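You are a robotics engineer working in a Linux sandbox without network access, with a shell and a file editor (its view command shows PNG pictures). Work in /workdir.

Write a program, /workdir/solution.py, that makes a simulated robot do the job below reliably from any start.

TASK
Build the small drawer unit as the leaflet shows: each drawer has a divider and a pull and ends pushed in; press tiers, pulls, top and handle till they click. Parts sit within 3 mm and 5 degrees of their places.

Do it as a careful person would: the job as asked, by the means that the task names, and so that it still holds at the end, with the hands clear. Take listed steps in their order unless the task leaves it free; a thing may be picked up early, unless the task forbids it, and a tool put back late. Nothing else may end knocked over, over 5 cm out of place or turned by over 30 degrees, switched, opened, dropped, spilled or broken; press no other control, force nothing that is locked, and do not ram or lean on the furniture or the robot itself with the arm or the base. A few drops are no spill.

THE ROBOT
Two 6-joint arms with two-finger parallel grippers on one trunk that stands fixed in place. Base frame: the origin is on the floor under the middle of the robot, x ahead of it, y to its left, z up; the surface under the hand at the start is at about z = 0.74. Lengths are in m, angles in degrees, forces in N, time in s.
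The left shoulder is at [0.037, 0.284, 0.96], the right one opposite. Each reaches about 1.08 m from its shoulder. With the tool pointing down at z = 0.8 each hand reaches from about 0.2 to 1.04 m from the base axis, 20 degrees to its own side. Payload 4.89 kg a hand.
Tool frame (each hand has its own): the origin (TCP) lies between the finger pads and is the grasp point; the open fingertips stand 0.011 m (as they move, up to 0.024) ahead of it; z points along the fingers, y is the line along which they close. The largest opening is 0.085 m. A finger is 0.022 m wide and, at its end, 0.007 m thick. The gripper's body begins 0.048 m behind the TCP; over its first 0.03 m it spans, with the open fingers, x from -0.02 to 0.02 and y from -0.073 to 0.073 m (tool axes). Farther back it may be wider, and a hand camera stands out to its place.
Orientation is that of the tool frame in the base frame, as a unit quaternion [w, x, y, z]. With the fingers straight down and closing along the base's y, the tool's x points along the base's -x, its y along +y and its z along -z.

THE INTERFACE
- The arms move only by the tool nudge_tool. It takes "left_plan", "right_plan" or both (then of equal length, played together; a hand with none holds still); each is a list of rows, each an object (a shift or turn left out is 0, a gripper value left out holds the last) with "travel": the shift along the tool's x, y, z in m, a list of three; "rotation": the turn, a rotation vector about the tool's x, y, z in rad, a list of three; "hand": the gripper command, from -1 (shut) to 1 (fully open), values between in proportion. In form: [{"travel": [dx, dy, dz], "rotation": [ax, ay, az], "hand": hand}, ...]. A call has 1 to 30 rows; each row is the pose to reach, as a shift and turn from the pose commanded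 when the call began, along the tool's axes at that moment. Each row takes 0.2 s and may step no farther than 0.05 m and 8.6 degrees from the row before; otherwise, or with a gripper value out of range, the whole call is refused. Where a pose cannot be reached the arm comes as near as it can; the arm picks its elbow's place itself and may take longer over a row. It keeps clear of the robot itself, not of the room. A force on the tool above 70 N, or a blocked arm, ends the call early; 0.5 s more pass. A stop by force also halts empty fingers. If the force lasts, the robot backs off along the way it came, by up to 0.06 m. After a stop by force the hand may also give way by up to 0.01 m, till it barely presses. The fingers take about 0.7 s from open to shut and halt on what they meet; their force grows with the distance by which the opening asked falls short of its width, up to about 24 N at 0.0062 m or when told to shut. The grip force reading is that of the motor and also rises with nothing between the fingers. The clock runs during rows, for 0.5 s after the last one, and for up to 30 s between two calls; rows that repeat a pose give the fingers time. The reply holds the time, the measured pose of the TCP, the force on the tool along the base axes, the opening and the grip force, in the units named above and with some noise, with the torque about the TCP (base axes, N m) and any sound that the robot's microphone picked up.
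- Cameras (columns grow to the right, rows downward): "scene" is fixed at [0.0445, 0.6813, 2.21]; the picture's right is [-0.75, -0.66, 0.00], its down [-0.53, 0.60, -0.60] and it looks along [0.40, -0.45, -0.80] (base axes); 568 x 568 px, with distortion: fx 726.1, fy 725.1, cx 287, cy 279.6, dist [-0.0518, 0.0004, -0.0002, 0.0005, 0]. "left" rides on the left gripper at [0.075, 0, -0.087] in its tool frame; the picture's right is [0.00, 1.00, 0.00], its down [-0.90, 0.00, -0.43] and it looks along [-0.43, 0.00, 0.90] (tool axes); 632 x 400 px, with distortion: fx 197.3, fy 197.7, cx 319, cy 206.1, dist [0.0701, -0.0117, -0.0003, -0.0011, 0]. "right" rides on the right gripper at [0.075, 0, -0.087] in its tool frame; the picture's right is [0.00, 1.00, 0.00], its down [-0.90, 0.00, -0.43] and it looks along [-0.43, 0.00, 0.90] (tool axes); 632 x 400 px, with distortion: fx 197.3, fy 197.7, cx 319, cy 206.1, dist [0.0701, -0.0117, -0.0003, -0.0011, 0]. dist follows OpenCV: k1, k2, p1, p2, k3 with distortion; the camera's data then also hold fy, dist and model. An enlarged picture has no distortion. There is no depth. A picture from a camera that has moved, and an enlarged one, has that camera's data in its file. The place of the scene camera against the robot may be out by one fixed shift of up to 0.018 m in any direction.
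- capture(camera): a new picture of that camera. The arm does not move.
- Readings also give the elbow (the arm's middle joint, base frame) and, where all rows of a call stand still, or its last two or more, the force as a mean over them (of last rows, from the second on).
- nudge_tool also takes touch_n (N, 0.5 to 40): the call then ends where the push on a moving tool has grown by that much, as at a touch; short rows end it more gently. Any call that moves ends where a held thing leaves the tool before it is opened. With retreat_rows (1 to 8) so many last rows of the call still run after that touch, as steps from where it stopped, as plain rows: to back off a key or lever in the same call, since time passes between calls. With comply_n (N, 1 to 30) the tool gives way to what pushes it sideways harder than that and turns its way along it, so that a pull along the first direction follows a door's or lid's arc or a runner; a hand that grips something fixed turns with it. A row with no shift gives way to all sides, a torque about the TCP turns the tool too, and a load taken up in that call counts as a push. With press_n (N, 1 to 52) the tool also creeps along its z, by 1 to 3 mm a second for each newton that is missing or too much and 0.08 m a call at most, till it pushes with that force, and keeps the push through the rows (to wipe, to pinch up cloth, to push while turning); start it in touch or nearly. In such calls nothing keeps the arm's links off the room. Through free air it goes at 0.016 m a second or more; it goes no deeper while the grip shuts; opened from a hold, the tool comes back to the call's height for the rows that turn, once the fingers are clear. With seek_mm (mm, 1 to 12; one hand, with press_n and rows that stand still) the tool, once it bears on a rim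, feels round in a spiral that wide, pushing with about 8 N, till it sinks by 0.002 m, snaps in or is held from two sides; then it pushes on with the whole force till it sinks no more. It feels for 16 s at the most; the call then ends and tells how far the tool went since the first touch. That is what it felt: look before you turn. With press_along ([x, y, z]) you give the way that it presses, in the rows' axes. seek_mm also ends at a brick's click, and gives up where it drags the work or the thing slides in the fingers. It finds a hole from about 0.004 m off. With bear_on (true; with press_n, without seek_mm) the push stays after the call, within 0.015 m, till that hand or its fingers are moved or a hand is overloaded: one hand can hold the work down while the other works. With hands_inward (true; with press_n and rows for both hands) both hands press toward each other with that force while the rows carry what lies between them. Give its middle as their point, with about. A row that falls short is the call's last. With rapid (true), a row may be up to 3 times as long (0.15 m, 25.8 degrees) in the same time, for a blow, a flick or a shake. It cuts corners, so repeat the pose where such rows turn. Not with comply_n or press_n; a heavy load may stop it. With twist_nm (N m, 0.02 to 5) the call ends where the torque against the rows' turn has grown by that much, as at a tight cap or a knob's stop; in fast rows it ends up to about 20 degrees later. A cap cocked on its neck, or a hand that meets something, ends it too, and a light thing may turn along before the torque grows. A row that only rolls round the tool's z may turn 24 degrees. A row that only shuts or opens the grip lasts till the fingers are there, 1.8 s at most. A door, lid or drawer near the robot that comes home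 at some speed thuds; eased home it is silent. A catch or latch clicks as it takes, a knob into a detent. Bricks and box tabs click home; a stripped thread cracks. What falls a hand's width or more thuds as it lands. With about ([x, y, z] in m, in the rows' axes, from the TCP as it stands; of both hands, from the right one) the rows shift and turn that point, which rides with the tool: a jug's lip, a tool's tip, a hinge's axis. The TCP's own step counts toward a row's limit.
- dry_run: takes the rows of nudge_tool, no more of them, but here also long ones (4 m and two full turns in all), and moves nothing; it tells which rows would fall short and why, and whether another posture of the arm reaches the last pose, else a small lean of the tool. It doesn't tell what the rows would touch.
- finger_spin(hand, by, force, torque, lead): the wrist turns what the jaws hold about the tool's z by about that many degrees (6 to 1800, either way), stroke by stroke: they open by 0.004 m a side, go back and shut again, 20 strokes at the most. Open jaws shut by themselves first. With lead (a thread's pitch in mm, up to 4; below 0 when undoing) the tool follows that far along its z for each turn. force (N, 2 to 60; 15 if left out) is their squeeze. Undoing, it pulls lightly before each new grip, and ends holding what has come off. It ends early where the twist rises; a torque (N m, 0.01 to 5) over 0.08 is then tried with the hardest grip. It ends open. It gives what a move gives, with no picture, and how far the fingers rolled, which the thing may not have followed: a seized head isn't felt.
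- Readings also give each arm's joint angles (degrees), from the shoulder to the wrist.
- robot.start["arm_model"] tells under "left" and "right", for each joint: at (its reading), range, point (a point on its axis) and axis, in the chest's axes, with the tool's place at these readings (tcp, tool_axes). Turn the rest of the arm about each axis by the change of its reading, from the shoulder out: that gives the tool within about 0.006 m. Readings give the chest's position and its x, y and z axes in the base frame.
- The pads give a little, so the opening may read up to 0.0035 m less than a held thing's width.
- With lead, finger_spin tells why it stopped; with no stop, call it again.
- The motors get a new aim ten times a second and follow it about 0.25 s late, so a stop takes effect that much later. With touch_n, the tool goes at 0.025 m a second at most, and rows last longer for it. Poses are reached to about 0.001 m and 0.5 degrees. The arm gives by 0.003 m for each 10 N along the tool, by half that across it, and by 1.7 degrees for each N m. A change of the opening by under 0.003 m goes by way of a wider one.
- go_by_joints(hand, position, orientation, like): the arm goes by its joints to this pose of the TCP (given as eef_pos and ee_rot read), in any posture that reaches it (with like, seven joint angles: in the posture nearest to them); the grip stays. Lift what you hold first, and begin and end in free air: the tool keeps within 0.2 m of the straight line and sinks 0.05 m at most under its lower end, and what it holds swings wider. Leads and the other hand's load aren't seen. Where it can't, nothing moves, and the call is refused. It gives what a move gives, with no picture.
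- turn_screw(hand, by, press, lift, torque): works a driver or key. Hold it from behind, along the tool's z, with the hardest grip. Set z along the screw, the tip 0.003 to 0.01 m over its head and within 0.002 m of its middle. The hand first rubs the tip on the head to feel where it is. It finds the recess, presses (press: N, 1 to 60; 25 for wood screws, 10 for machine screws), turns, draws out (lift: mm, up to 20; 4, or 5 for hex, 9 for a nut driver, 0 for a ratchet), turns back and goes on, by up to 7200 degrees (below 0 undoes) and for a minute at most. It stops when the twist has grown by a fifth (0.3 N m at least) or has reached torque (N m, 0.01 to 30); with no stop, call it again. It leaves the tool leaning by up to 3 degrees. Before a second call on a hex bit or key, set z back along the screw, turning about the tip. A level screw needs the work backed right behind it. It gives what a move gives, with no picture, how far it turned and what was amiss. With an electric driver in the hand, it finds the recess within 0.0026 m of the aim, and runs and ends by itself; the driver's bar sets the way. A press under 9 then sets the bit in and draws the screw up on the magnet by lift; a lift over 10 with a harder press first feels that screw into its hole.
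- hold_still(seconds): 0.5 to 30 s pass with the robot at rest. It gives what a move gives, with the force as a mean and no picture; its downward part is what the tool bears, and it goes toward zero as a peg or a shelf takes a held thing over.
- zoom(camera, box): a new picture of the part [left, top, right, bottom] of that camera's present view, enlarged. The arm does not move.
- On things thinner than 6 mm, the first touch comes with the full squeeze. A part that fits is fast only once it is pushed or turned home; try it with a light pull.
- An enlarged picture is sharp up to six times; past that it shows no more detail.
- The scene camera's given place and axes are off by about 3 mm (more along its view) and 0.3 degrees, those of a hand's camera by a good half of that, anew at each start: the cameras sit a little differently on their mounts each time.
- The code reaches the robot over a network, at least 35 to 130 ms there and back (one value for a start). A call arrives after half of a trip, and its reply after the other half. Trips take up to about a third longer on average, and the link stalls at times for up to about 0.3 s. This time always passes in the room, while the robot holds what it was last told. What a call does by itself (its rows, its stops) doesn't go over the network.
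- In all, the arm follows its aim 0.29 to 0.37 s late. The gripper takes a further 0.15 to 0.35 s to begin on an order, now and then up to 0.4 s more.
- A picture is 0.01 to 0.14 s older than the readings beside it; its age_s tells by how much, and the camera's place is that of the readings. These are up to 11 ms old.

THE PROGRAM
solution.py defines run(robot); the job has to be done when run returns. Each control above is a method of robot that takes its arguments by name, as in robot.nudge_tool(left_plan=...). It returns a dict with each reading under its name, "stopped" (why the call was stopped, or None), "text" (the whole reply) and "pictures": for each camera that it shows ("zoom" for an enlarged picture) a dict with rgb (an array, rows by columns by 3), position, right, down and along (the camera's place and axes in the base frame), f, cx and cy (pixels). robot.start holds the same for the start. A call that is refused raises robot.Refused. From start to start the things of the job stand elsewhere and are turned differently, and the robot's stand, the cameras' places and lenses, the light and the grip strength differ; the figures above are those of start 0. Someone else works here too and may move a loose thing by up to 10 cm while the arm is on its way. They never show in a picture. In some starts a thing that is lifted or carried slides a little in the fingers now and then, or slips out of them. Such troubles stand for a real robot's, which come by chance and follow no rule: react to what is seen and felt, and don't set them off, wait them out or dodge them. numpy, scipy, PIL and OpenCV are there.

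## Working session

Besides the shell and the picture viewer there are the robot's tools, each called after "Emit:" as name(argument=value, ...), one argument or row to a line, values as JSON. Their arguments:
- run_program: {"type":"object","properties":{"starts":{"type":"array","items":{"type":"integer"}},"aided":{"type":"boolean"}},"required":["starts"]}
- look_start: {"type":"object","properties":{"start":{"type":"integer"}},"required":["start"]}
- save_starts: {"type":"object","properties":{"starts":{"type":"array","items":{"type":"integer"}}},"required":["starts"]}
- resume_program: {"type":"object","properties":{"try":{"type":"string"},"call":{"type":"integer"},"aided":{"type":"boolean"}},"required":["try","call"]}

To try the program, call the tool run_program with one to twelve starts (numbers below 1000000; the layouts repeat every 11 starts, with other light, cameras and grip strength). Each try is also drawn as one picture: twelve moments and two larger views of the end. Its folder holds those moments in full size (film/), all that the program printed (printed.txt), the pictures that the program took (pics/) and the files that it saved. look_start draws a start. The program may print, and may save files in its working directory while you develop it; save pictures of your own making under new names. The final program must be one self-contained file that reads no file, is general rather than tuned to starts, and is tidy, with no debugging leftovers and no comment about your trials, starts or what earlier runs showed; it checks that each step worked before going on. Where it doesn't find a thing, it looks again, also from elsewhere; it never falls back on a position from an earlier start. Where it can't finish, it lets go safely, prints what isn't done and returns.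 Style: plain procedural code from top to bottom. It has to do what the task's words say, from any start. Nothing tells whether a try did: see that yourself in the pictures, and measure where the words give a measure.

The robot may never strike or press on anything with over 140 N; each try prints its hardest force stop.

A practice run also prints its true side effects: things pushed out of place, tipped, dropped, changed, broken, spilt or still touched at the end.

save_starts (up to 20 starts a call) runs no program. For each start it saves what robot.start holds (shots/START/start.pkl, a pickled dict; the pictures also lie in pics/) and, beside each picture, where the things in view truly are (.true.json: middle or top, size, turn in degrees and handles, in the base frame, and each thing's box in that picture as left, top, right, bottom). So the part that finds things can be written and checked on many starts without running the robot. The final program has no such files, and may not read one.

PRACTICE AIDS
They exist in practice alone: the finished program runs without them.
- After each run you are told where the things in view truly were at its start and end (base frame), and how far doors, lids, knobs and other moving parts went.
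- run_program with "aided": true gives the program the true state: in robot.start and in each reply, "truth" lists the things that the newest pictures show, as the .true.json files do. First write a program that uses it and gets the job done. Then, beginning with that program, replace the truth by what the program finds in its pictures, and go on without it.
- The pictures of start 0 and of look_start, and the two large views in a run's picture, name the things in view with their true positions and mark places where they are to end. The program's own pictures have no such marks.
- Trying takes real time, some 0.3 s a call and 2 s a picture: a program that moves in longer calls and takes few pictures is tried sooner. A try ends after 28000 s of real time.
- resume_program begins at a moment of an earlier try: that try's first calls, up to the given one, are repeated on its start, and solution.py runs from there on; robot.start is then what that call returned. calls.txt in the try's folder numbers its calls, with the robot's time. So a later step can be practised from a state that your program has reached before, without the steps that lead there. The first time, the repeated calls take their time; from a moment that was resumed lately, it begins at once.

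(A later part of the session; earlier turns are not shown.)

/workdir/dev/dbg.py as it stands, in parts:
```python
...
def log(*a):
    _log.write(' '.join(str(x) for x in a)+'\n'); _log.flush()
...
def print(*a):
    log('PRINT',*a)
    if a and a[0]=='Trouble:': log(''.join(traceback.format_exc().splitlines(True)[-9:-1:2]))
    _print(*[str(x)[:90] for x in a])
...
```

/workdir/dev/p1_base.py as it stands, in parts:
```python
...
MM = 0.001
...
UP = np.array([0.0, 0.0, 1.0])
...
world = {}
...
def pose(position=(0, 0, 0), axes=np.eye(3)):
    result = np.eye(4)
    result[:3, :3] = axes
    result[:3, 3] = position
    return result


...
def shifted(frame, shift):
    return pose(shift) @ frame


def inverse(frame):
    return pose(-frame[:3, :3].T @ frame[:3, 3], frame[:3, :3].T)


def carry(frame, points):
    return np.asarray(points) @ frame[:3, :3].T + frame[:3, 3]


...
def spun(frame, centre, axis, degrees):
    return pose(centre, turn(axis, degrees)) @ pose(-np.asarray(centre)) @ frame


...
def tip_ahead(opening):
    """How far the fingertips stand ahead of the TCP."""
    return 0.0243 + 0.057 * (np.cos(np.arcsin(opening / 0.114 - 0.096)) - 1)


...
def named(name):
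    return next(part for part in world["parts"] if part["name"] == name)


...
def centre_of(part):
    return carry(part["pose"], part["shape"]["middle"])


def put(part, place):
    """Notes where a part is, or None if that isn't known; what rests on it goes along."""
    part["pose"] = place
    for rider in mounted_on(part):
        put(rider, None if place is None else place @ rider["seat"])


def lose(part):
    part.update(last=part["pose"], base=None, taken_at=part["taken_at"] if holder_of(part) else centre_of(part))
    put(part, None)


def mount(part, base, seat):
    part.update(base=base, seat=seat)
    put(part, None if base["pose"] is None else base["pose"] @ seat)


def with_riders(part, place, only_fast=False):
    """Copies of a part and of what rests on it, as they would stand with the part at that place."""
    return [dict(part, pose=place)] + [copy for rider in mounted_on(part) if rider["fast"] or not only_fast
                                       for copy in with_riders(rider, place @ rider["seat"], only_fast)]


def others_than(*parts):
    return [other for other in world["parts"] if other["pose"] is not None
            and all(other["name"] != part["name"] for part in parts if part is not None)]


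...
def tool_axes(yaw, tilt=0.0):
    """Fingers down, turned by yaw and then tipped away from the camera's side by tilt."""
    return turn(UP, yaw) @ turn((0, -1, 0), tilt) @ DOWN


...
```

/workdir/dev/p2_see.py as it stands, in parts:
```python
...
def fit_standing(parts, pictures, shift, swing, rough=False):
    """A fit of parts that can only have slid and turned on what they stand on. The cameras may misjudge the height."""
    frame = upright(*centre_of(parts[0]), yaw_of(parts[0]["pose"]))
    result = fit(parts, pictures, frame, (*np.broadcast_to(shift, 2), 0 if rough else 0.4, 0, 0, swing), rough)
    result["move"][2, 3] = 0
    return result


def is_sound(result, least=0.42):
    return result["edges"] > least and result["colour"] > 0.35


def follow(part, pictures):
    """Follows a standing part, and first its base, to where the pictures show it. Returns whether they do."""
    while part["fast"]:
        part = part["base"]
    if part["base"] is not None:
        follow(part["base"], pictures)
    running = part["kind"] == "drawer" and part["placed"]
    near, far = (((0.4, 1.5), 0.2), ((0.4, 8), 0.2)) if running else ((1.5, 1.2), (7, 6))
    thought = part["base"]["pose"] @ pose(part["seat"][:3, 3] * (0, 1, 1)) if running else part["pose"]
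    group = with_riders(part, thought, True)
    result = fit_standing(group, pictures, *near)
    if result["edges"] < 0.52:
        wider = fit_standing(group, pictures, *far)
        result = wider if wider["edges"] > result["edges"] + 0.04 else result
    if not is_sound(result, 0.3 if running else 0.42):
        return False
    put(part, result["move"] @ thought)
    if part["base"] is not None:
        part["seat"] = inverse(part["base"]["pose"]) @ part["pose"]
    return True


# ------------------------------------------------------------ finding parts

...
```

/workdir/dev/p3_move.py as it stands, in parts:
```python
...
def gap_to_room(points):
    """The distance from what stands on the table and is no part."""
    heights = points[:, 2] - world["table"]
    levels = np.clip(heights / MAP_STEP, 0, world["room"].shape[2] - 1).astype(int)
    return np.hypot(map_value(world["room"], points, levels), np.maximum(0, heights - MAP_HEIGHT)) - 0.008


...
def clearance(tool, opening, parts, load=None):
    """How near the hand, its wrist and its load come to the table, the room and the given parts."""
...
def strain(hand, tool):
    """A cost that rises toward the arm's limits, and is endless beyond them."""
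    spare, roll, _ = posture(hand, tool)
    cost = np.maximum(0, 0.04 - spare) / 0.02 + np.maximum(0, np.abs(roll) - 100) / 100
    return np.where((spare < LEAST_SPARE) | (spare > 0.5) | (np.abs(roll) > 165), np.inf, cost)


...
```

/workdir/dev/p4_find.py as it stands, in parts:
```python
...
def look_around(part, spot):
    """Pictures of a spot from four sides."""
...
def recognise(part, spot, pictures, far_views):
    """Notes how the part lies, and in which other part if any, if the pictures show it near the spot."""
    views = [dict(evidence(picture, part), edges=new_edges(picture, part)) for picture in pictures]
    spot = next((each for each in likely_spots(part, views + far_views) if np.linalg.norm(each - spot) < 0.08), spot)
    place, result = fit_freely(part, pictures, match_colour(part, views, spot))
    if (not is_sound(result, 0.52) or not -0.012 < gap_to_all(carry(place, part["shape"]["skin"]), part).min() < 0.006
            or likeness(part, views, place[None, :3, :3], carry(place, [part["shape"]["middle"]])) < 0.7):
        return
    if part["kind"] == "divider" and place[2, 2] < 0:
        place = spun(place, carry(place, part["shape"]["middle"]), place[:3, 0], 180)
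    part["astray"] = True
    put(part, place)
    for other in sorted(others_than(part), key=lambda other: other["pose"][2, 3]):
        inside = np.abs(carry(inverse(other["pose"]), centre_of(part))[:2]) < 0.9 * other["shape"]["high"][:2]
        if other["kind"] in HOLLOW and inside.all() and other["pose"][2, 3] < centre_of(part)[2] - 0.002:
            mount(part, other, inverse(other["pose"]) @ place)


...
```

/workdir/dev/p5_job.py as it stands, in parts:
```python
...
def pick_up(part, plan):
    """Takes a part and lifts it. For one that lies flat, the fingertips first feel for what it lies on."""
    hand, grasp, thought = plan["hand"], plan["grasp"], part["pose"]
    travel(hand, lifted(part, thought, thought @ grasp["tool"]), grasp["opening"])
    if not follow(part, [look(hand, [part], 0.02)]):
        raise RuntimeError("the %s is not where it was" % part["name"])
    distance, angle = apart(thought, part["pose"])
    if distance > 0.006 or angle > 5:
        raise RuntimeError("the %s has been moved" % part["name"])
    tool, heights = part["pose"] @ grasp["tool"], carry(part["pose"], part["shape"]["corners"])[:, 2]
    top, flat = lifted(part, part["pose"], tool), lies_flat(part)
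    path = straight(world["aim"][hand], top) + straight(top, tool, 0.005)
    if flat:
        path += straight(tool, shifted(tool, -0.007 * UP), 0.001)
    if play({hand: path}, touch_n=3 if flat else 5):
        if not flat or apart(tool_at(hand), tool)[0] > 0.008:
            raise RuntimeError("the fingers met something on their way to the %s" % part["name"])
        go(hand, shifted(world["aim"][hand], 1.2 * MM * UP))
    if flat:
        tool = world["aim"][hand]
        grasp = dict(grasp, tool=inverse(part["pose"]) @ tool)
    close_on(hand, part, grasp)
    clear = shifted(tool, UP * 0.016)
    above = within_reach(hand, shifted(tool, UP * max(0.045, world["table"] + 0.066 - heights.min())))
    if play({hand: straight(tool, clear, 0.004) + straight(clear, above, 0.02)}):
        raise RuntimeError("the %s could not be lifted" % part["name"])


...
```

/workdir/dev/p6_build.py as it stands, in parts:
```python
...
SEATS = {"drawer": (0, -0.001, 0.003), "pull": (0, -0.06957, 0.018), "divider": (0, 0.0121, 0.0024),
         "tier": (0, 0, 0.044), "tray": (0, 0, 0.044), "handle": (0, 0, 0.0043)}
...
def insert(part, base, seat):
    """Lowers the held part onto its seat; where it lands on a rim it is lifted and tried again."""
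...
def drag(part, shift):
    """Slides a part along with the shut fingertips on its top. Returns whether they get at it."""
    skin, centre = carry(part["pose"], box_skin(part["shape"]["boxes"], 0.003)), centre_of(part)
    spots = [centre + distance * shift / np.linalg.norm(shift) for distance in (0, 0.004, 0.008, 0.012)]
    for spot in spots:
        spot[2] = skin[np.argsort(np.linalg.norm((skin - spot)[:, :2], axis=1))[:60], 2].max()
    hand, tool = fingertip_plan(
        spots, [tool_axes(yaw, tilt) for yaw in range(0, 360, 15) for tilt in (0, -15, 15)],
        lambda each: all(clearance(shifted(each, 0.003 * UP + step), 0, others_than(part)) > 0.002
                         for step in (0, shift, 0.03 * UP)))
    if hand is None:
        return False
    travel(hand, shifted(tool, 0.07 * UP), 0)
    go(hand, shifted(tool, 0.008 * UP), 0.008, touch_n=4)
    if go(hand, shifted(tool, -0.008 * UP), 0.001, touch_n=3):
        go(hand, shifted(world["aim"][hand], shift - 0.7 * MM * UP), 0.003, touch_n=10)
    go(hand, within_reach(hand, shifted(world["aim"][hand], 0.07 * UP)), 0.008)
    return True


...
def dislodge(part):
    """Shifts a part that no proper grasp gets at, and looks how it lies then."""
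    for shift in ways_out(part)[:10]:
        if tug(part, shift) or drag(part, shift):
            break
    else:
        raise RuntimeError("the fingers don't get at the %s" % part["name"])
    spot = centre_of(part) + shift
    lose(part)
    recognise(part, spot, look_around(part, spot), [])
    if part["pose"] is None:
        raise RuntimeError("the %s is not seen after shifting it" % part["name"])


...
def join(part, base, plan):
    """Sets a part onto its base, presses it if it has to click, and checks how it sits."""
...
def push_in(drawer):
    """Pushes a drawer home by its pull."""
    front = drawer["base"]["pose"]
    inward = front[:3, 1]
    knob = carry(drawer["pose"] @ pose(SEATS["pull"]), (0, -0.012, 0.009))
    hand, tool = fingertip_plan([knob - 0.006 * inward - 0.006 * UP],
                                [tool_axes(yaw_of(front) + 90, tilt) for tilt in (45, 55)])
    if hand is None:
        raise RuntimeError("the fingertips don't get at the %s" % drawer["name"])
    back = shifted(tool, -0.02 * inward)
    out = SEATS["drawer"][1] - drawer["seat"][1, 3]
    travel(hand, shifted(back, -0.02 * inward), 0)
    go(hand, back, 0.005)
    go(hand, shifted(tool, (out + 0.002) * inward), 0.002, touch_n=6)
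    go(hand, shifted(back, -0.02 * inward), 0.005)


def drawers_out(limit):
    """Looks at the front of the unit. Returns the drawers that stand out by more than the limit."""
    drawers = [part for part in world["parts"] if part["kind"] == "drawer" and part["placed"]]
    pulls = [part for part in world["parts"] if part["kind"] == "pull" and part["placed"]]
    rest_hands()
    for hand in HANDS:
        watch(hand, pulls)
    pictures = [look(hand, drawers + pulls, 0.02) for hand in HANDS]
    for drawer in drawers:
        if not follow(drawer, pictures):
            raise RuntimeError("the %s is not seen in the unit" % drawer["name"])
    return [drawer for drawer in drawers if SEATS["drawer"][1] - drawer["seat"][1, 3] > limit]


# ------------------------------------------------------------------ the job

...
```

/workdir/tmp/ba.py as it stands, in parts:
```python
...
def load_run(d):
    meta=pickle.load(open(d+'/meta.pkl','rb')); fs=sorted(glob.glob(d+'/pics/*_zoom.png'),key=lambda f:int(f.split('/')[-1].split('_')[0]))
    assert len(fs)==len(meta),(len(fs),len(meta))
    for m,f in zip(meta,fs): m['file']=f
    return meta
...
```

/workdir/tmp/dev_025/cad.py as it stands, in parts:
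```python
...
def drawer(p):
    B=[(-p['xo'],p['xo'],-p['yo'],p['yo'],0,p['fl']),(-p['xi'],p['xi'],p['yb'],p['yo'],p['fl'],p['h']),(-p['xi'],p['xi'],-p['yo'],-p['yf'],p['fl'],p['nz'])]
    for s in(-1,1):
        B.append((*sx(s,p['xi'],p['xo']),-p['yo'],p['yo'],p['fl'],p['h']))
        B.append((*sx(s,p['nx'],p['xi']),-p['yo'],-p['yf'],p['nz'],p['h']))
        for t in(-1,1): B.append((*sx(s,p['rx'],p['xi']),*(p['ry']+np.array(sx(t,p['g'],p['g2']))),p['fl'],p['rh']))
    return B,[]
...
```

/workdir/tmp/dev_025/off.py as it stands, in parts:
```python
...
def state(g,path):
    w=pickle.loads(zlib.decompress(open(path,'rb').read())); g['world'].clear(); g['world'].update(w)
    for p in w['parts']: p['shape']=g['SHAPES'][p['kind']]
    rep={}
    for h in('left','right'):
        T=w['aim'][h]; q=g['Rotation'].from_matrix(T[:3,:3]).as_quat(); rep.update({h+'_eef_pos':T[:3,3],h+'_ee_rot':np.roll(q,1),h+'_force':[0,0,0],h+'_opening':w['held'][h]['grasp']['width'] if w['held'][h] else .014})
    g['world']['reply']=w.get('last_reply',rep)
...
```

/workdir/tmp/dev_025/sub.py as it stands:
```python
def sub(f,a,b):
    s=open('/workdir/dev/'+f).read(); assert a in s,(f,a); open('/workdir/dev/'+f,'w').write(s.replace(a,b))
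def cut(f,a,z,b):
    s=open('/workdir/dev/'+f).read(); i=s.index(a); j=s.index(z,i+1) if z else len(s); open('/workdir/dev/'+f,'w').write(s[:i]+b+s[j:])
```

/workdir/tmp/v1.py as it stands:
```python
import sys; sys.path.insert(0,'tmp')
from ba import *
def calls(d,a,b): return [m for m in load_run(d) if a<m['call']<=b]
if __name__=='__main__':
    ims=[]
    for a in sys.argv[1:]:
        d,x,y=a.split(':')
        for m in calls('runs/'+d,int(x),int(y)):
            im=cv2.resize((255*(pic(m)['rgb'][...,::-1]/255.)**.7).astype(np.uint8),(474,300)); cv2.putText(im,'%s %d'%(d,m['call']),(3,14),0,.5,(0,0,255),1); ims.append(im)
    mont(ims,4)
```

```bash
cd /workdir && cat tmp/rc.py | head -40; cat tmp/t9.py; cat > tmp/t13.py <<'E'
import sys; sys.path.insert(0,'tmp')
from rc import *
state(g,'runs/028_start4/state_586.pkl')
p=named('handle'); print(np.round(p['pose'],3), centre_of(p)); print(np.round(named('rack')['pose'],3))
c=centre_of(p)
print('room',[round(float(gap_to_room(np.array([c+UP*h]))[0]),3) for h in (0,.02,.04,.08,.12,.16,.2)])
for yaw in range(0,360,30):
    row=[]
    for tilt in (0,15,30,45):
        ax=tool_axes(yaw,tilt); sp=c+.005*UP; tool=pose(sp-ax[:,2]*tip_ahead(0),ax); near=tool@pose(-.012*UP)
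        row.append('%.1f/%.1f/%3.0f'%(strain('left',tool),strain('left',shifted(near,.06*UP)),1000*clearance(near,0,others_than())))
    print(yaw,row)
im=np.clip(world['room'][:,:,1]*255/.1,0,255).astype(np.uint8); cv2.imwrite('tmp/a.png',cv2.resize(np.hstack([np.clip(world['room'][:,:,k]*255/.1,0,255).astype(np.uint8)[::-1,::-1] for k in (1,12,24)]),None,fx=2.5,fy=2.5))
E
python tmp/t13.py
```

```text
# replays 'recognise' states
import sys,re,time; sys.path.insert(0,'tmp')
from v1 import *
def recs(d):
    L=open(d+'/log.txt').read().split('\n'); out=[]
    for i,l in enumerate(L):
        m=re.match(r'== state (\d+) recognise (.*) real',l)
        if m:
            x=next(x for x in L[i:] if x.startswith('>> recognise')); f=next((x for x in L[i:] if x.startswith('<< fit_freely')),'')
            a=eval(x[13:]); out.append((int(m[1]),m[2],np.array(a[0])/1000,a[1],f[14:]))
    return out
_M={}
def setup(d,c,name):
    state(g,d+'/state_%03d.pkl'%c); part=named(name)
    if d not in _M: _M[d]=load_run(d)
    M=_M[d]; upto=[m for m in M if m['call']<=c]
    far=[m for m in upto if abs(m['f']/M[0]['f']-1)<.06][-8:]
    part['pose']=None
    return part,[pic(m) for m in far],[pic(m) for m in upto[-4:]]
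def get(a):
    d,c=a.split(':'); d='runs/'+d; c,name,spot,true,was=next(h for h in recs(d) if h[0]==int(c))
    return setup(d,c,name)+(spot,true,was)
def evim(v): return np.uint8(127+127*np.clip(v['rgb'],-1,1))
def crop(p,im,c,k,w=200,h=160):
    u,v=(k*pixels(p,c)).astype(int); im=cv2.copyMakeBorder(im,400,400,400,400,0); u=np.clip(u,0,im.shape[1]-800)+400; v=np.clip(v,0,im.shape[0]-800)+400; return im[v-h:v+h,u-w:u+w]
# synthetic falls into the placed drawer / tray / on the rack
import sys; sys.path.insert(0,'tmp')
from t8 import *
kind=sys.argv[1]; rng=np.random.default_rng(int(sys.argv[2])); 
f,box={'divider':('runs/024_start8/state_145.pkl','drawer 1'),'pull':('runs/024_start7/state_063.pkl',None),'handle':('runs/024_start7/state_683.pkl','top tray'),'rack':('runs/024_start8/state_145.pkl','rack')}[kind]
rack=kind=='rack'; kind='divider' if rack else kind
for k in range(int(sys.argv[3])):
    state(g,f); world['held']=dict.fromkeys(HANDS); world['setbacks']=0
    base=named(box) if box else next(p for p in world['parts'] if p['kind']=='drawer' and p['placed'])
    part=next(p for p in world['parts'] if p['kind']==kind and not p['placed']); S=part['shape']
    if rack:
        ds=[p for p in world['parts'] if p['kind']==kind]; keep=rng.integers(3); 
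        for i,p in enumerate(ds):
            p.update(astray=False,placed=False); mount(p,base,pose((0,.035*i,.006)))
            if i<keep: p.update(base=None,pose=None)
        part=ds[keep]
    while True:
        lie=[(UP,0),((1,0,0),90),((1,0,0),180),((1,0,0),270),((0,1,0),90),(np.array((.58,-.81,0))/np.hypot(.58,.81),90)][rng.integers(6) if kind=='pull' else 1]; yaw=rng.uniform(0,180)
        xy=rng.uniform(-1,1,2)*(.04,.055)*(rng.random()<.7)
        if rack: yaw=rng.normal(0,8); xy=np.r_[rng.normal(0,.006),.035*keep+rng.uniform(-.02,.02)]
        R=turn(UP,yaw)@turn(*lie)
        L=pose(np.r_[xy,0]-R@S['middle'],R); L[2,3]+=(.0161 if rack else .0025 if kind!='handle' else .0031)-carry(L,S['skin'])[:,2].min(); sk=carry(L,box_skin(S['boxes'],.003))
        if rack and gap_to_parts(carry(base['pose'],sk),others_than(part)).min()>0: break
        if not rack and box_distance(sk,base['shape']['boxes']).min()>0 and (abs(sk[:,:2])<base['shape']['high'][:2]).all(): break
    part['astray']=True; mount(part,base,L); t=time.time()
    if rack: part['base']=None; base=named('drawer 1')
    for p in world['parts']:
        if p['kind']==kind and p is not part and not p['placed'] and not rack: p['pose']=None
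    print(np.round(xy*1000),'yaw %3.0f'%yaw,np.round(L[2,:3],1),keep if rack else '',plan((kind,base)),flush=True)
[[ 0.242 -0.01  -0.97   1.065]
 [ 0.97   0.01   0.242  0.18 ]
 [ 0.007 -1.     0.012  0.746]
 [ 0.     0.     0.     1.   ]] [1.04488931 0.18535035 0.74606165]
[[ 0.246 -0.969  0.     0.974]
 [ 0.969  0.246  0.     0.208]
 [ 0.     0.     1.     0.739]
 [ 0.     0.     0.     1.   ]]
room [0.039, 0.041, 0.041, 0.041, 0.041, 0.041, 0.041]
0 ['inf/inf/-13', 'inf/inf/ -8', '0.5/0.2/  5', '0.0/0.0/  2']
30 ['inf/inf/-13', 'inf/inf/-13', 'inf/inf/-13', '1.1/0.6/ -8']
60 ['inf/inf/-13', 'inf/inf/-23', 'inf/inf/-23', 'inf/inf/-13']
90 ['inf/inf/-13', 'inf/inf/-51', 'inf/inf/-58', 'inf/inf/-58']
120 ['inf/inf/-13', 'inf/inf/-58', 'inf/inf/-58', 'inf/inf/-58']
150 ['inf/inf/-13', 'inf/inf/-51', 'inf/inf/-58', 'inf/inf/-58']
180 ['inf/inf/-13', 'inf/inf/-23', 'inf/inf/-38', 'inf/inf/-38']
210 ['inf/inf/-13', 'inf/inf/-13', 'inf/inf/-13', 'inf/inf/ -8']
240 ['inf/inf/-13', 'inf/inf/ -6', 'inf/inf/  7', 'inf/inf/  8']
270 ['inf/inf/-13', 'inf/inf/  3', 'inf/inf/  7', 'inf/inf/  4']
300 ['inf/inf/-13', 'inf/inf/  5', 'inf/inf/  6', '0.9/0.5/  2']
330 ['inf/inf/-13', 'inf/inf/  5', '0.5/0.3/  6', '0.0/0.0/  2']
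```

```bash
cd /workdir && python - <<'E'
import glob,re
for d in sorted(glob.glob('runs/02[5-8]_start*')):
    L=open(d+'/log.txt').read().split('\n')
    for i,l in enumerate(L):
        if l.startswith(">> pick_up ('divider") and "'w', 30.0" in l:
            rec=next(x for x in L[i::-1] if x.startswith('<< recognise'))
            calls=[x for x in L[i:i+14] if x.startswith('#')]
            k=next((j for j,x in enumerate(calls) if 'touch_n' in x),None)
            if k is None: continue
            def f(x):
                m=re.search(r'\] \[[-\d.]+, [-\d.]+, ([-\d.]+)\] F\[[-\d.]+, [-\d.]+, ([-\d.]+)\] o([\d.]+)',x); return '%s F%s o%s'%m.groups()
            print(d[5:],re.search(r"'tilt', (\d+)",l)[1],rec[13:75],'|',' | '.join(f(x) for x in calls[k:k+4]))
E
```

```text
027_start1 1 ([719.9, -20.2, 747.0], 'up', [-0.0, -1.0, 0.01], 'drawer 2') | 768.7 F0.6 o41.1 | 769.7 F0.8 o41.1 | 769.9 F0.2 o30.1 | 829.1 F0.5 o30.1
027_start1 2 ([928.1, 247.5, 770.9], 'up', [0.01, 0.02, 1.0], None) | 763.0 F0.6 o41.0 | 763.7 F0.7 o40.8 | 766.5 F3.9 o0.0 | 766.7 F0.2 o41.0
027_start1 2 ([928.1, 247.5, 770.9], 'up', [0.01, 0.02, 1.0], None) | 763.1 F1.4 o41.0 | 764.0 F0.2 o41.0 | 766.4 F4.8 o0.1 | 766.1 F0.2 o41.4
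027_start1 1 ([719.8, 214.6, 740.9], 'up', [0.0, -1.0, 0.01], None) | 762.6 F1.3 o41.4 | 763.6 F-0.7 o41.4 | 763.8 F0.4 o30.0 | 830.4 F-0.2 o30.0
027_start2 0 ([805.6, -0.3, 790.5], 'up', [0.0, 1.0, 0.01], 'drawer 1') | 812.6 F-0.3 o40.9 | 813.5 F-0.3 o40.9 | 813.7 F0.5 o30.0 | 859.1 F0.4 o30.0
027_start2 0 ([805.6, -0.3, 790.5], 'up', [0.0, 1.0, 0.01], 'drawer 1') | 762.5 F0.4 o41.3 | 763.6 F0.7 o41.3 | 764.1 F0.4 o30.0 | 828.9 F-0.6 o30.0
027_start6 15 ([743.0, -222.8, 749.2], 'up', [0.01, -0.01, 1.0], None) | 765.0 F0.4 o40.7 | 766.1 F0.1 o40.7 | 766.2 F0.5 o30.0 | 831.8 F-0.7 o30.0
027_start7 2 ([809.5, 107.1, 741.6], 'up', [-0.0, 1.0, 0.03], None) | 763.1 F0.4 o41.4 | 764.1 F0.3 o41.4 | 764.3 F0.2 o29.6 | 829.1 F0.3 o29.6
027_start8 1 ([797.5, 87.6, 741.0], 'up', [-0.0, 1.0, 0.01], None) | 762.3 F1.2 o41.4 | 763.6 F-1.2 o41.4 | 763.9 F0.9 o30.1 | 831.0 F0.2 o30.1
027_start8 1 ([783.9, 13.5, 791.3], 'up', [0.0, 1.0, 0.02], 'drawer 2') | 812.9 F0.3 o41.6 | 814.3 F-0.1 o41.1 | 814.4 F0.1 o30.1 | 859.6 F-0.5 o30.1
028_start10 4 ([874.8, 154.3, 753.4], 'up', [-0.27, 0.96, 0.07], None) | 769.7 F-0.8 o41.2 | 770.0 F0.0 o29.9 | 835.7 F-0.8 o29.9 | 1058.2 F0.5 o34.8
028_start10 9 ([715.5, -38.5, 805.8], 'up', [-0.3, 0.94, 0.16], 'drawer 1') | 821.8 F-0.3 o40.6 | 821.8 F-0.1 o29.8 | 866.3 F0.3 o29.8 | 930.7 F0.4 o29.8
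028_start10 1 ([683.4, -128.3, 749.2], 'up', [-0.01, 0.01, -1.0], None) | 762.7 F0.5 o40.9 | 763.5 F-0.3 o40.7 | 763.8 F0.4 o30.1 | 830.6 F0.2 o30.1
028_start13 0 ([914.0, 250.1, 757.4], 'up', [-0.0, -1.0, 0.0], None) | 778.3 F0.8 o40.6 | 779.8 F0.9 o40.6 | 779.8 F-0.2 o30.0 | 829.8 F-0.3 o30.0
028_start14 1 ([838.2, 219.1, 756.7], 'up', [-0.01, -1.0, 0.0], None) | 778.3 F1.5 o41.1 | 779.4 F-0.2 o41.1 | 779.8 F0.6 o30.1 | 830.6 F0.6 o30.1
028_start2 2 ([777.6, -32.6, 746.4], 'up', [-0.0, 1.0, 0.04], 'drawer 3') | 769.3 F1.1 o41.1 | 770.2 F-0.6 o41.1 | 772.3 F3.0 o0.0 | 772.3 F0.4 o41.4
028_start2 2 ([777.6, -32.6, 746.4], 'up', [-0.0, 1.0, 0.04], 'drawer 3') | 769.3 F1.6 o41.4 | 770.2 F-1.0 o41.4 | 772.7 F2.7 o0.2 | 772.8 F0.5 o40.6
028_start2 2 ([777.6, -32.6, 746.4], 'up', [-0.0, 1.0, 0.04], 'drawer 3') | 769.2 F0.3 o41.6 | 770.0 F0.2 o41.6 | 772.6 F3.2 o0.0 | 772.8 F0.3 o40.5
028_start2 0 ([853.5, 116.1, 740.2], 'up', [0.0, -1.0, 0.0], None) | 762.2 F0.2 o41.3 | 763.3 F-0.4 o41.3 | 763.8 F0.4 o29.9 | 829.0 F0.6 o29.9
028_start3 1 ([880.3, 214.4, 756.8], 'up', [-0.0, -1.0, 0.02], None) | 778.9 F1.1 o40.8 | 779.6 F0.7 o40.8 | 780.0 F0.4 o30.1 | 829.6 F0.8 o30.1
028_start4 0 ([931.9, 210.6, 757.1], 'up', [0.0, 1.0, 0.01], None) | 778.4 F0.0 o40.9 | 778.4 F0.5 o40.9 | 779.6 F2.1 o30.0 | 829.3 F-0.6 o30.0
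028_start5 30 ([746.9, -57.9, 808.8], 'up', [-0.23, -0.83, 0.5], 'drawer 1') | 833.9 F0.7 o41.4 | 834.2 F0.7 o30.5 | 880.2 F-0.5 o30.5 | 1058.8 F-1.1 o0.0
028_start5 0 ([746.9, -57.9, 808.8], 'up', [-0.23, -0.83, 0.5], 'drawer 1') | 778.5 F0.4 o40.9 | 779.4 F0.6 o40.9 | 779.6 F0.5 o29.9 | 828.6 F-0.9 o29.9
028_start9 7 ([735.7, -40.3, 763.4], 'up', [0.39, -0.92, 0.04], 'drawer 3') | 788.8 F-0.3 o41.2 | 788.9 F0.2 o29.8 | 850.7 F-0.5 o29.8 | 965.1 F-0.7 o29.8
028_start9 0 ([696.6, 136.2, 747.9], 'up', [0.0, -0.0, 1.0], None) | 778.4 F0.2 o41.2 | 779.4 F-1.0 o41.2 | 779.8 F0.1 o30.0 | 829.2 F-0.6 o30.0
```

```bash
cd /workdir && cat dev/sub.py && mkdir -p tmp/dev_028 && cp dev/*.py tmp/dev_028/ && cat > tmp/ed.py <<'E'
import sys; sys.path.insert(0,'dev')
from sub import *
sub('dev/p4_find.py','''    if part["kind"] == "divider" and place[2, 2] < 0:
        place = spun(place, carry(place, part["shape"]["middle"]), place[:3, 0], 180)
    part["astray"] = True
    put(part, place)
''','''    part["astray"] = True
    put(part, place)
    if part["kind"] == "divider":
        face = place[:3, 1] * np.sign(place[2, 1])
        place = spun(place, centre_of(part), np.cross(face, UP), np.degrees(1) * (face[2] > 0.997))
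        put(part, spun(place, centre_of(part), place[:3, 0], 180 * (place[2, 2] < 0)))
''')
sub('dev/p4_find.py','''mount(part, other, inverse(other["pose"]) @ place)''','''mount(part, other, inverse(other["pose"]) @ part["pose"])''')
sub('dev/p4_find.py','''    """Notes how the part lies, and in which other part if any, if the pictures show it near the spot."""
''','''    """Notes how the part lies, and in which other part if any, if the pictures show it near the spot.

    A divider counts as lying quite flat if it nearly does, and as having its top edge uppermost.
    """
''')
sub('dev/p5_job.py','1.2 * MM * UP','0.8 * MM * UP')
sub('dev/p6_build.py','for tilt in (0, -15, 15)]','for tilt in (0, -15, 15, 30, 45)]')
sub('dev/p6_build.py','''    spot = centre_of(part) + shift
    lose(part)
    recognise(part, spot, look_around(part, spot), [])
''','''    spot, base = centre_of(part) + shift, part["base"]
    lose(part)
    pictures = look_around(part, spot)
    if base is None or follow(base, pictures):
        recognise(part, spot, pictures, [])
''')
sub('dev/p2_see.py','''    group = with_riders(part, thought, True)
    result = fit_standing(group, pictures, *near)
    if result["edges"] < 0.52:
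        wider = fit_standing(group, pictures, *far)
        result = wider if wider["edges"] > result["edges"] + 0.04 else result
    if not is_sound(result, 0.3 if running else 0.42):
        return False
    put(part, result["move"] @ thought)
''','''    slides = (0, 0.012, 0.024, 0.036, 0.048, -0.012) if running else (0,)
    result = {"edges": -1.0}
    for place, spread in [(thought, near)] + [(thought @ pose((0, -slide, 0)), far) for slide in slides]:
        if result["edges"] < 0.52:
            other = fit_standing(with_riders(part, place, True), pictures, *spread)
            if other["edges"] > result["edges"] + 0.04:
                result = dict(other, place=other["move"] @ place)
    if not is_sound(result, 0.3 if running else 0.42):
        return False
    put(part, result["place"])
''')
E
python tmp/ed.py && python dev/build.py final && python tmp/lint.py; cat dev/off.py | head -40; cat tmp/ba.py | head -30
```

```text
def sub(f,a,b):
    s=open('/workdir/dev/'+f).read(); assert a in s,(f,a); open('/workdir/dev/'+f,'w').write(s.replace(a,b))
def cut(f,a,z,b):
    s=open('/workdir/dev/'+f).read(); i=s.index(a); j=s.index(z,i+1) if z else len(s); open('/workdir/dev/'+f,'w').write(s[:i]+b+s[j:])
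# offline helpers
import sys,pickle,json,glob,numpy as np,cv2
def load_code(*parts):
    g={}
    exec(compile(''.join(open(f'/workdir/dev/{p}.py').read()+'\n\n' for p in parts),'code','exec'),g)
    return g
def truth(s):
    t=json.load(open(f'/workdir/shots/{s%11}/pics/000_scene.true.json'))['things']
    for c in('left','right'):
        for u in json.load(open(f'/workdir/shots/{s%11}/pics/000_{c}.true.json'))['things']:
            if not any(v['name']==u['name'] and np.allclose(v['centre'],u['centre'],atol=.002) for v in t): t.append(u)
    return t
class Fake:
    def __init__(s,start): s.start=start
def survey(g,s):
    d=pickle.load(open(f'/workdir/runs/007_start{s}/survey.pkl','rb'))
    g['begin'](Fake(d['start'])); return d['pics']
def overlay(g,pic,parts,k=2,gamma=.7):
    im=cv2.resize((255*(pic['rgb']/255.)**gamma).astype(np.uint8)[...,::-1],None,fx=k,fy=k,interpolation=cv2.INTER_CUBIC).copy()
    for part in parts:
        if part['pose'] is None: continue
        P,uv,n=g['edge_samples']([part],np.eye(4),pic,1)
        if len(P)<2: continue
        st,pl=g['edge_peaks'](pic,uv,n,3); a=(st*np.exp(-.5*(pl/.8)**2)).max(1)
        for p,o in zip(uv,a):
            cv2.circle(im,tuple(np.round(((p+.5)*k-.5)*4).astype(int)),3,(0,255,0) if o>.35 else (0,0,255),-1,cv2.LINE_AA,2)
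    return im
def mont(ims,n,out='/workdir/tmp/a.png'):
    h=max(i.shape[0] for i in ims); w=max(i.shape[1] for i in ims)
    W=np.zeros((h*((len(ims)+n-1)//n),w*n,3),np.uint8)
    for j,im in enumerate(ims):
        if im.ndim==2: im=np.dstack([im]*3)
        W[h*(j//n):h*(j//n)+im.shape[0],w*(j%n):w*(j%n)+im.shape[1]]=im
    cv2.imwrite(out,W)
def plan_view(g,w,title='',extra=(),k=380):
    A=g['AREA']; h=(w['room']==0).sum(2)
    im=np.dstack([np.clip(h*3+(h>0)*40,0,255),(w['margin']>0)*70,(w['margin']>0)*70]).astype(np.uint8)
    im=cv2.resize(im,None,fx=k*.005,fy=k*.005,interpolation=cv2.INTER_NEAREST)
    C=dict(yellow=(0,220,220),purple=(220,0,160),grey=(170,170,170),white=(255,255,255),teal=(120,220,0),wood=(0,110,200))
    def px(P): return np.round((P[:,1::-1]-(A[2],A[0]))*k*4).astype(np.int32)
import sys; sys.path.insert(0,'dev')
from off import *
g=load_code(*ALL); globals().update(g)
def load_run(d):
    meta=pickle.load(open(d+'/meta.pkl','rb')); fs=sorted(glob.glob(d+'/pics/*_zoom.png'),key=lambda f:int(f.split('/')[-1].split('_')[0]))
    assert len(fs)==len(meta),(len(fs),len(meta))
    for m,f in zip(meta,fs): m['file']=f
    return meta
def pic(m): return dict(m,rgb=cv2.imread(m['file'])[...,::-1].copy())
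if __name__=='__main__':
  d=sys.argv[1]; meta=load_run(d); states=sorted(glob.glob(d+'/state_*.pkl')); calls=[int(s[-7:-4]) for s in states]
  groups=[]
  for i in range(14,len(meta)-1):
    a,b=meta[i],meta[i+1]
    if b['call']==a['call']+1 and a['hand']!=b['hand']:
        k=max(j for j,c in enumerate(calls) if c<=a['call']); state(g,states[k])
        for p,(n,T) in zip(world['parts'],a['parts']): p['pose']=T
        grey=named('grey tier'); G=with_riders(grey,grey['pose'],True); P=[]
        for m in(a,b):
            r=fit_standing(G,[pic(m)],1.2,.6)
            if r['edges']>.5 and len(r['pairs'][0][1])>150: q,pts,sp,ac=r['pairs'][0]; P.append((m,pts[::3],sp[::3],ac[::3]))
        if len(P)==2: groups.append((centre_of(grey),P))
  print(len(groups),'pairs; table',world['table']); m0={h:world['mount'][h].copy() for h in HANDS}; U=np.r_[[MM]*3,[np.radians(.1)]*3]
  print('mount',[np.round(m0[h]/U,1).tolist() for h in HANDS])
  def res(v,free):
    world['mount']={h:m0[h]+free*U*v[6*k:6*k+6] for k,h in enumerate(HANDS)}; out=[v[:13]*.3]
    for (c,P),(x,y,w) in zip(groups,v[13:].reshape(-1,3)):
        M=pose(c+MM*np.r_[x,y,free*v[12]],turn(UP,w))@pose(-c)
        out+=[((pixels(m,carry(M,pts))-sp)*ac).sum(1) for m,pts,sp,ac in P]
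    return np.concatenate(out)Traceback (most recent call last):
  File "/workdir/tmp/ed.py", line 3, in <module>
    sub('dev/p4_find.py','''    if part["kind"] == "divider" and place[2, 2] < 0:
    ~~~^^^^^^^^^^^^^^^^^^^^^^^^^^^^^^^^^^^^^^^^^^^^^^^^^^^^^^^^^^^^^^^^^^^^^^^^^^
            place = spun(place, carry(place, part["shape"]["middle"]), place[:3, 0], 180)
            ^^^^^^^^^^^^^^^^^^^^^^^^^^^^^^^^^^^^^^^^^^^^^^^^^^^^^^^^^^^^^^^^^^^^^^^^^^^^^
    ...<7 lines>...
            put(part, spun(place, centre_of(part), place[:3, 0], 180 * (place[2, 2] < 0)))
            ^^^^^^^^^^^^^^^^^^^^^^^^^^^^^^^^^^^^^^^^^^^^^^^^^^^^^^^^^^^^^^^^^^^^^^^^^^^^^^
    ''')
    ^^^^
  File "/workdir/dev/sub.py", line 2, in sub
    s=open('/workdir/dev/'+f).read(); assert a in s,(f,a); open('/workdir/dev/'+f,'w').write(s.replace(a,b))
      ~~~~^^^^^^^^^^^^^^^^^^^
FileNotFoundError: [Errno 2] No such file or directory: '/workdir/dev/dev/p4_find.py'
```

```bash
cd /workdir && python - <<'E'
s=open('tmp/ed.py').read().replace("sub('dev/","sub('")
i=s.index("sub('p4_find.py'"); j=s.index("sub('p5_job.py'")
s=s[:i]+'''sub('p4_find.py',"""    if part["kind"] == "divider" and place[2, 2] < 0:
        place = spun(place, carry(place, part["shape"]["middle"]), place[:3, 0], 180)
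""","""    if part["kind"] == "divider":
        middle, face = carry(place, part["shape"]["middle"]), place[:3, 1] * np.sign(place[2, 1])
        if face[2] > np.cos(np.radians(4)):
            place = spun(place, middle, np.cross(face, UP), np.degrees(1))
        if place[2, 2] < 0:
            place = spun(place, middle, place[:3, 0], 180)
""")
'''+s[j:]
open('tmp/ed.py','w').write(s)
E
python tmp/ed.py && python dev/build.py final && python tmp/lint.py; cat > tmp/t13.py <<'E'
import sys; sys.path.insert(0,'tmp')
from rc import *
d='runs/028_start14'; M=load_run(d)
for c,a,b in ((528,524,528),(548,544,548),(568,564,568),(588,584,588),(608,604,608)):
    state(g,d+'/state_%03d.pkl'%c); P=[pic(m) for m in M if m['call']<=c][-2:]
    t=time.time(); print(c,[(p['name'],follow(p,P),np.round(p['seat'][:3,3]*1000,1).tolist()) for p in world['parts'] if p['kind']=='drawer'],round(time.time()-t))
state(g,d+'/state_274.pkl'); P=[pic(m) for m in M if m['call']<=274][-4:]; named('divider 1')['pose']=None
p=named('drawer 2'); print(follow(p,P),p['seat'][:3,3])
E
python tmp/t13.py; python tmp/t8.py 028_start4:586 028_start2:235:f
```

```text
unused ['run']
2165 lines
528 [('drawer 1', True, [0.2, 17.5, 3.0]), ('drawer 2', True, [0.5, -30.4, 3.0]), ('drawer 3', True, [0.0, -0.3, 3.0])] 4
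548 [('drawer 1', True, [-0.2, -0.0, 3.0]), ('drawer 2', True, [0.4, -30.3, 3.0]), ('drawer 3', True, [-0.0, -1.0, 3.0])] 4
568 [('drawer 1', True, [-0.1, -2.1, 3.0]), ('drawer 2', True, [0.5, -30.7, 3.0]), ('drawer 3', True, [0.0, -1.3, 3.0])] 4
588 [('drawer 1', True, [0.2, 16.0, 3.0]), ('drawer 2', True, [0.6, -30.4, 3.0]), ('drawer 3', True, [0.2, -1.2, 3.0])] 4
608 [('drawer 1', True, [0.1, 16.1, 3.0]), ('drawer 2', True, [0.4, -30.6, 3.0]), ('drawer 3', True, [-0.0, -1.2, 3.0])] 3
True [-0.00019268 -0.02004761  0.003     ]
028_start4:586 travel (('drag', array([-8., 14.,  0.])), 'left', array([1033.,  188.,  842.])) 7s
028_start2:235:f hand_over ('divider 2 lean 0 w 30.0', array([28.,  0., 40.])) 6s
```

```bash
cd /workdir && cat > tmp/ed.py <<'E'
import sys; sys.path.insert(0,'dev')
from sub import *
cut('p2_see.py','def follow(part','# ------------------------------------------------------------ finding','''def standing_out(drawer):
    """How far a drawer is from being pushed in."""
    return SEATS["drawer"][1] - carry(inverse(drawer["base"]["pose"]), drawer["pose"][:3, 3])[1]


def follow(part, pictures):
    """Follows a standing part, and first its base, to where the pictures show it. Returns whether they do."""
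    while part["fast"]:
        part = part["base"]
    base, running = part["base"], part["kind"] == "drawer" and part["placed"]
    if base is not None:
        follow(base, pictures)
    tries = [(part["pose"], 1.5, 1.2), (part["pose"], 7, 6)]
    if running:
        tries = [(base["pose"] @ pose(SEATS["drawer"]) @ pose((0, -out, 0)), (0.4, shift), 0.2)
                 for out, shift in [(standing_out(part), 1.5)] + [(out, 8) for out in np.arange(0.004, 0.06, 0.012)]]
    result = {"edges": -1.0}
    for place, shift, swing in tries:
        if result["edges"] < 0.52:
            other = fit_standing(with_riders(part, place, True), pictures, shift, swing)
            possible = not running or standing_out(dict(part, pose=other["move"] @ place)) > -0.005
            if possible and other["edges"] > result["edges"] + 0.04:
                result = dict(other, place=other["move"] @ place)
    if not is_sound(result, 0.3 if running else 0.42):
        return False
    put(part, result["place"])
    if base is not None:
        part["seat"] = inverse(base["pose"]) @ part["pose"]
    return True


''')
sub('p6_build.py','''    out = SEATS["drawer"][1] - drawer["seat"][1, 3]
''','')
sub('p6_build.py','''(out + 0.002) * inward), 0.002, touch_n=6)
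''','''(standing_out(drawer) + 0.002) * inward), 0.002, touch_n=6)
    mount(drawer, drawer["base"], pose(SEATS["drawer"]))
''')
cut('p6_build.py','''    for drawer in drawers:
        if not follow(drawer, pictures):''','# ------------------------------------------------------------------ the job','''    seen = [drawer for drawer in sorted(drawers, key=lambda each: -each["pose"][2, 3]) if follow(drawer, pictures)]
    out = [drawer for drawer in seen if standing_out(drawer) > limit]
    if not out and len(seen) < len(drawers):
        raise RuntimeError("not every drawer is seen in the unit")
    return out


''')
sub('p6_build.py','Returns the drawers that stand out by more than the limit."""','Returns the drawers that stand out by more than the limit, top one first."""')
E
python tmp/ed.py; sed -i "s/for p in world\['parts'\] if p\['kind'\]=='drawer'\]/for p in sorted(world['parts'],key=lambda p:-p['pose'][2,3]) if p['kind']=='drawer']/" tmp/t13.py; python dev/build.py final && python tmp/lint.py; python tmp/t13.py; grep -n "^ALL" dev/off.py; cat dev/build.py
```

```text
unused ['run']
2173 lines
528 [('drawer 3', True, [0.0, -0.3, 3.0]), ('drawer 2', True, [0.5, -30.4, 3.0]), ('drawer 1', True, [-0.1, -0.9, 3.0])] 3
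548 [('drawer 3', True, [-0.0, -1.1, 3.0]), ('drawer 2', True, [0.4, -30.3, 3.0]), ('drawer 1', True, [-0.2, -0.6, 3.0])] 2
568 [('drawer 3', True, [0.0, -1.3, 3.0]), ('drawer 2', True, [0.5, -30.7, 3.0]), ('drawer 1', True, [-0.1, -1.4, 3.0])] 3
588 [('drawer 3', True, [0.2, -1.2, 3.0]), ('drawer 2', True, [0.6, -30.4, 3.0]), ('drawer 1', True, [0.0, -1.2, 3.0])] 3
608 [('drawer 3', True, [-0.0, -1.2, 3.0]), ('drawer 2', True, [0.4, -30.6, 3.0]), ('drawer 1', True, [-0.1, -1.5, 3.0])] 3
True [-0.0002988  -0.02016784  0.003     ]
61:ALL=('p1_base','p2_see','p3_move','p4_find','p5_job','p6_build')
import sys,base64,glob
# usage: build.py tail [try call]
parts=['p1_base','p2_see','p3_move','p4_find','p5_job','p6_build']
import os
s='\n\n'.join(open(f'/workdir/dev/{p}.py').read() for p in parts if os.path.exists(f'/workdir/dev/{p}.py'))
if sys.argv[1]!='final':
    st='None'; call=0
    if len(sys.argv)>2:
        call=int(sys.argv[3]); st=repr(base64.b64encode(open(glob.glob(f'/workdir/runs/{sys.argv[2]}*/state_{call:03d}.pkl')[0],'rb').read()).decode())
    s+=f'\n\nRESUME_CALL={call}\nRESUME_STATE={st}\n'+open('/workdir/dev/dbg.py').read()+open(f'/workdir/dev/{sys.argv[1]}.py').read()
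open('/workdir/solution.py','w').write(s); compile(s,'s','exec')
```

```bash
cd /workdir && python dev/build.py final && python tmp/lint.py && mkdir -p tmp/dev_029 && cp dev/*.py solution.py tmp/dev_029/ && md5sum solution.py
```

```text
unused ['run']
2173 lines
606c5ca445c2f3e98d6cc6838e7ff0ad  solution.py
```

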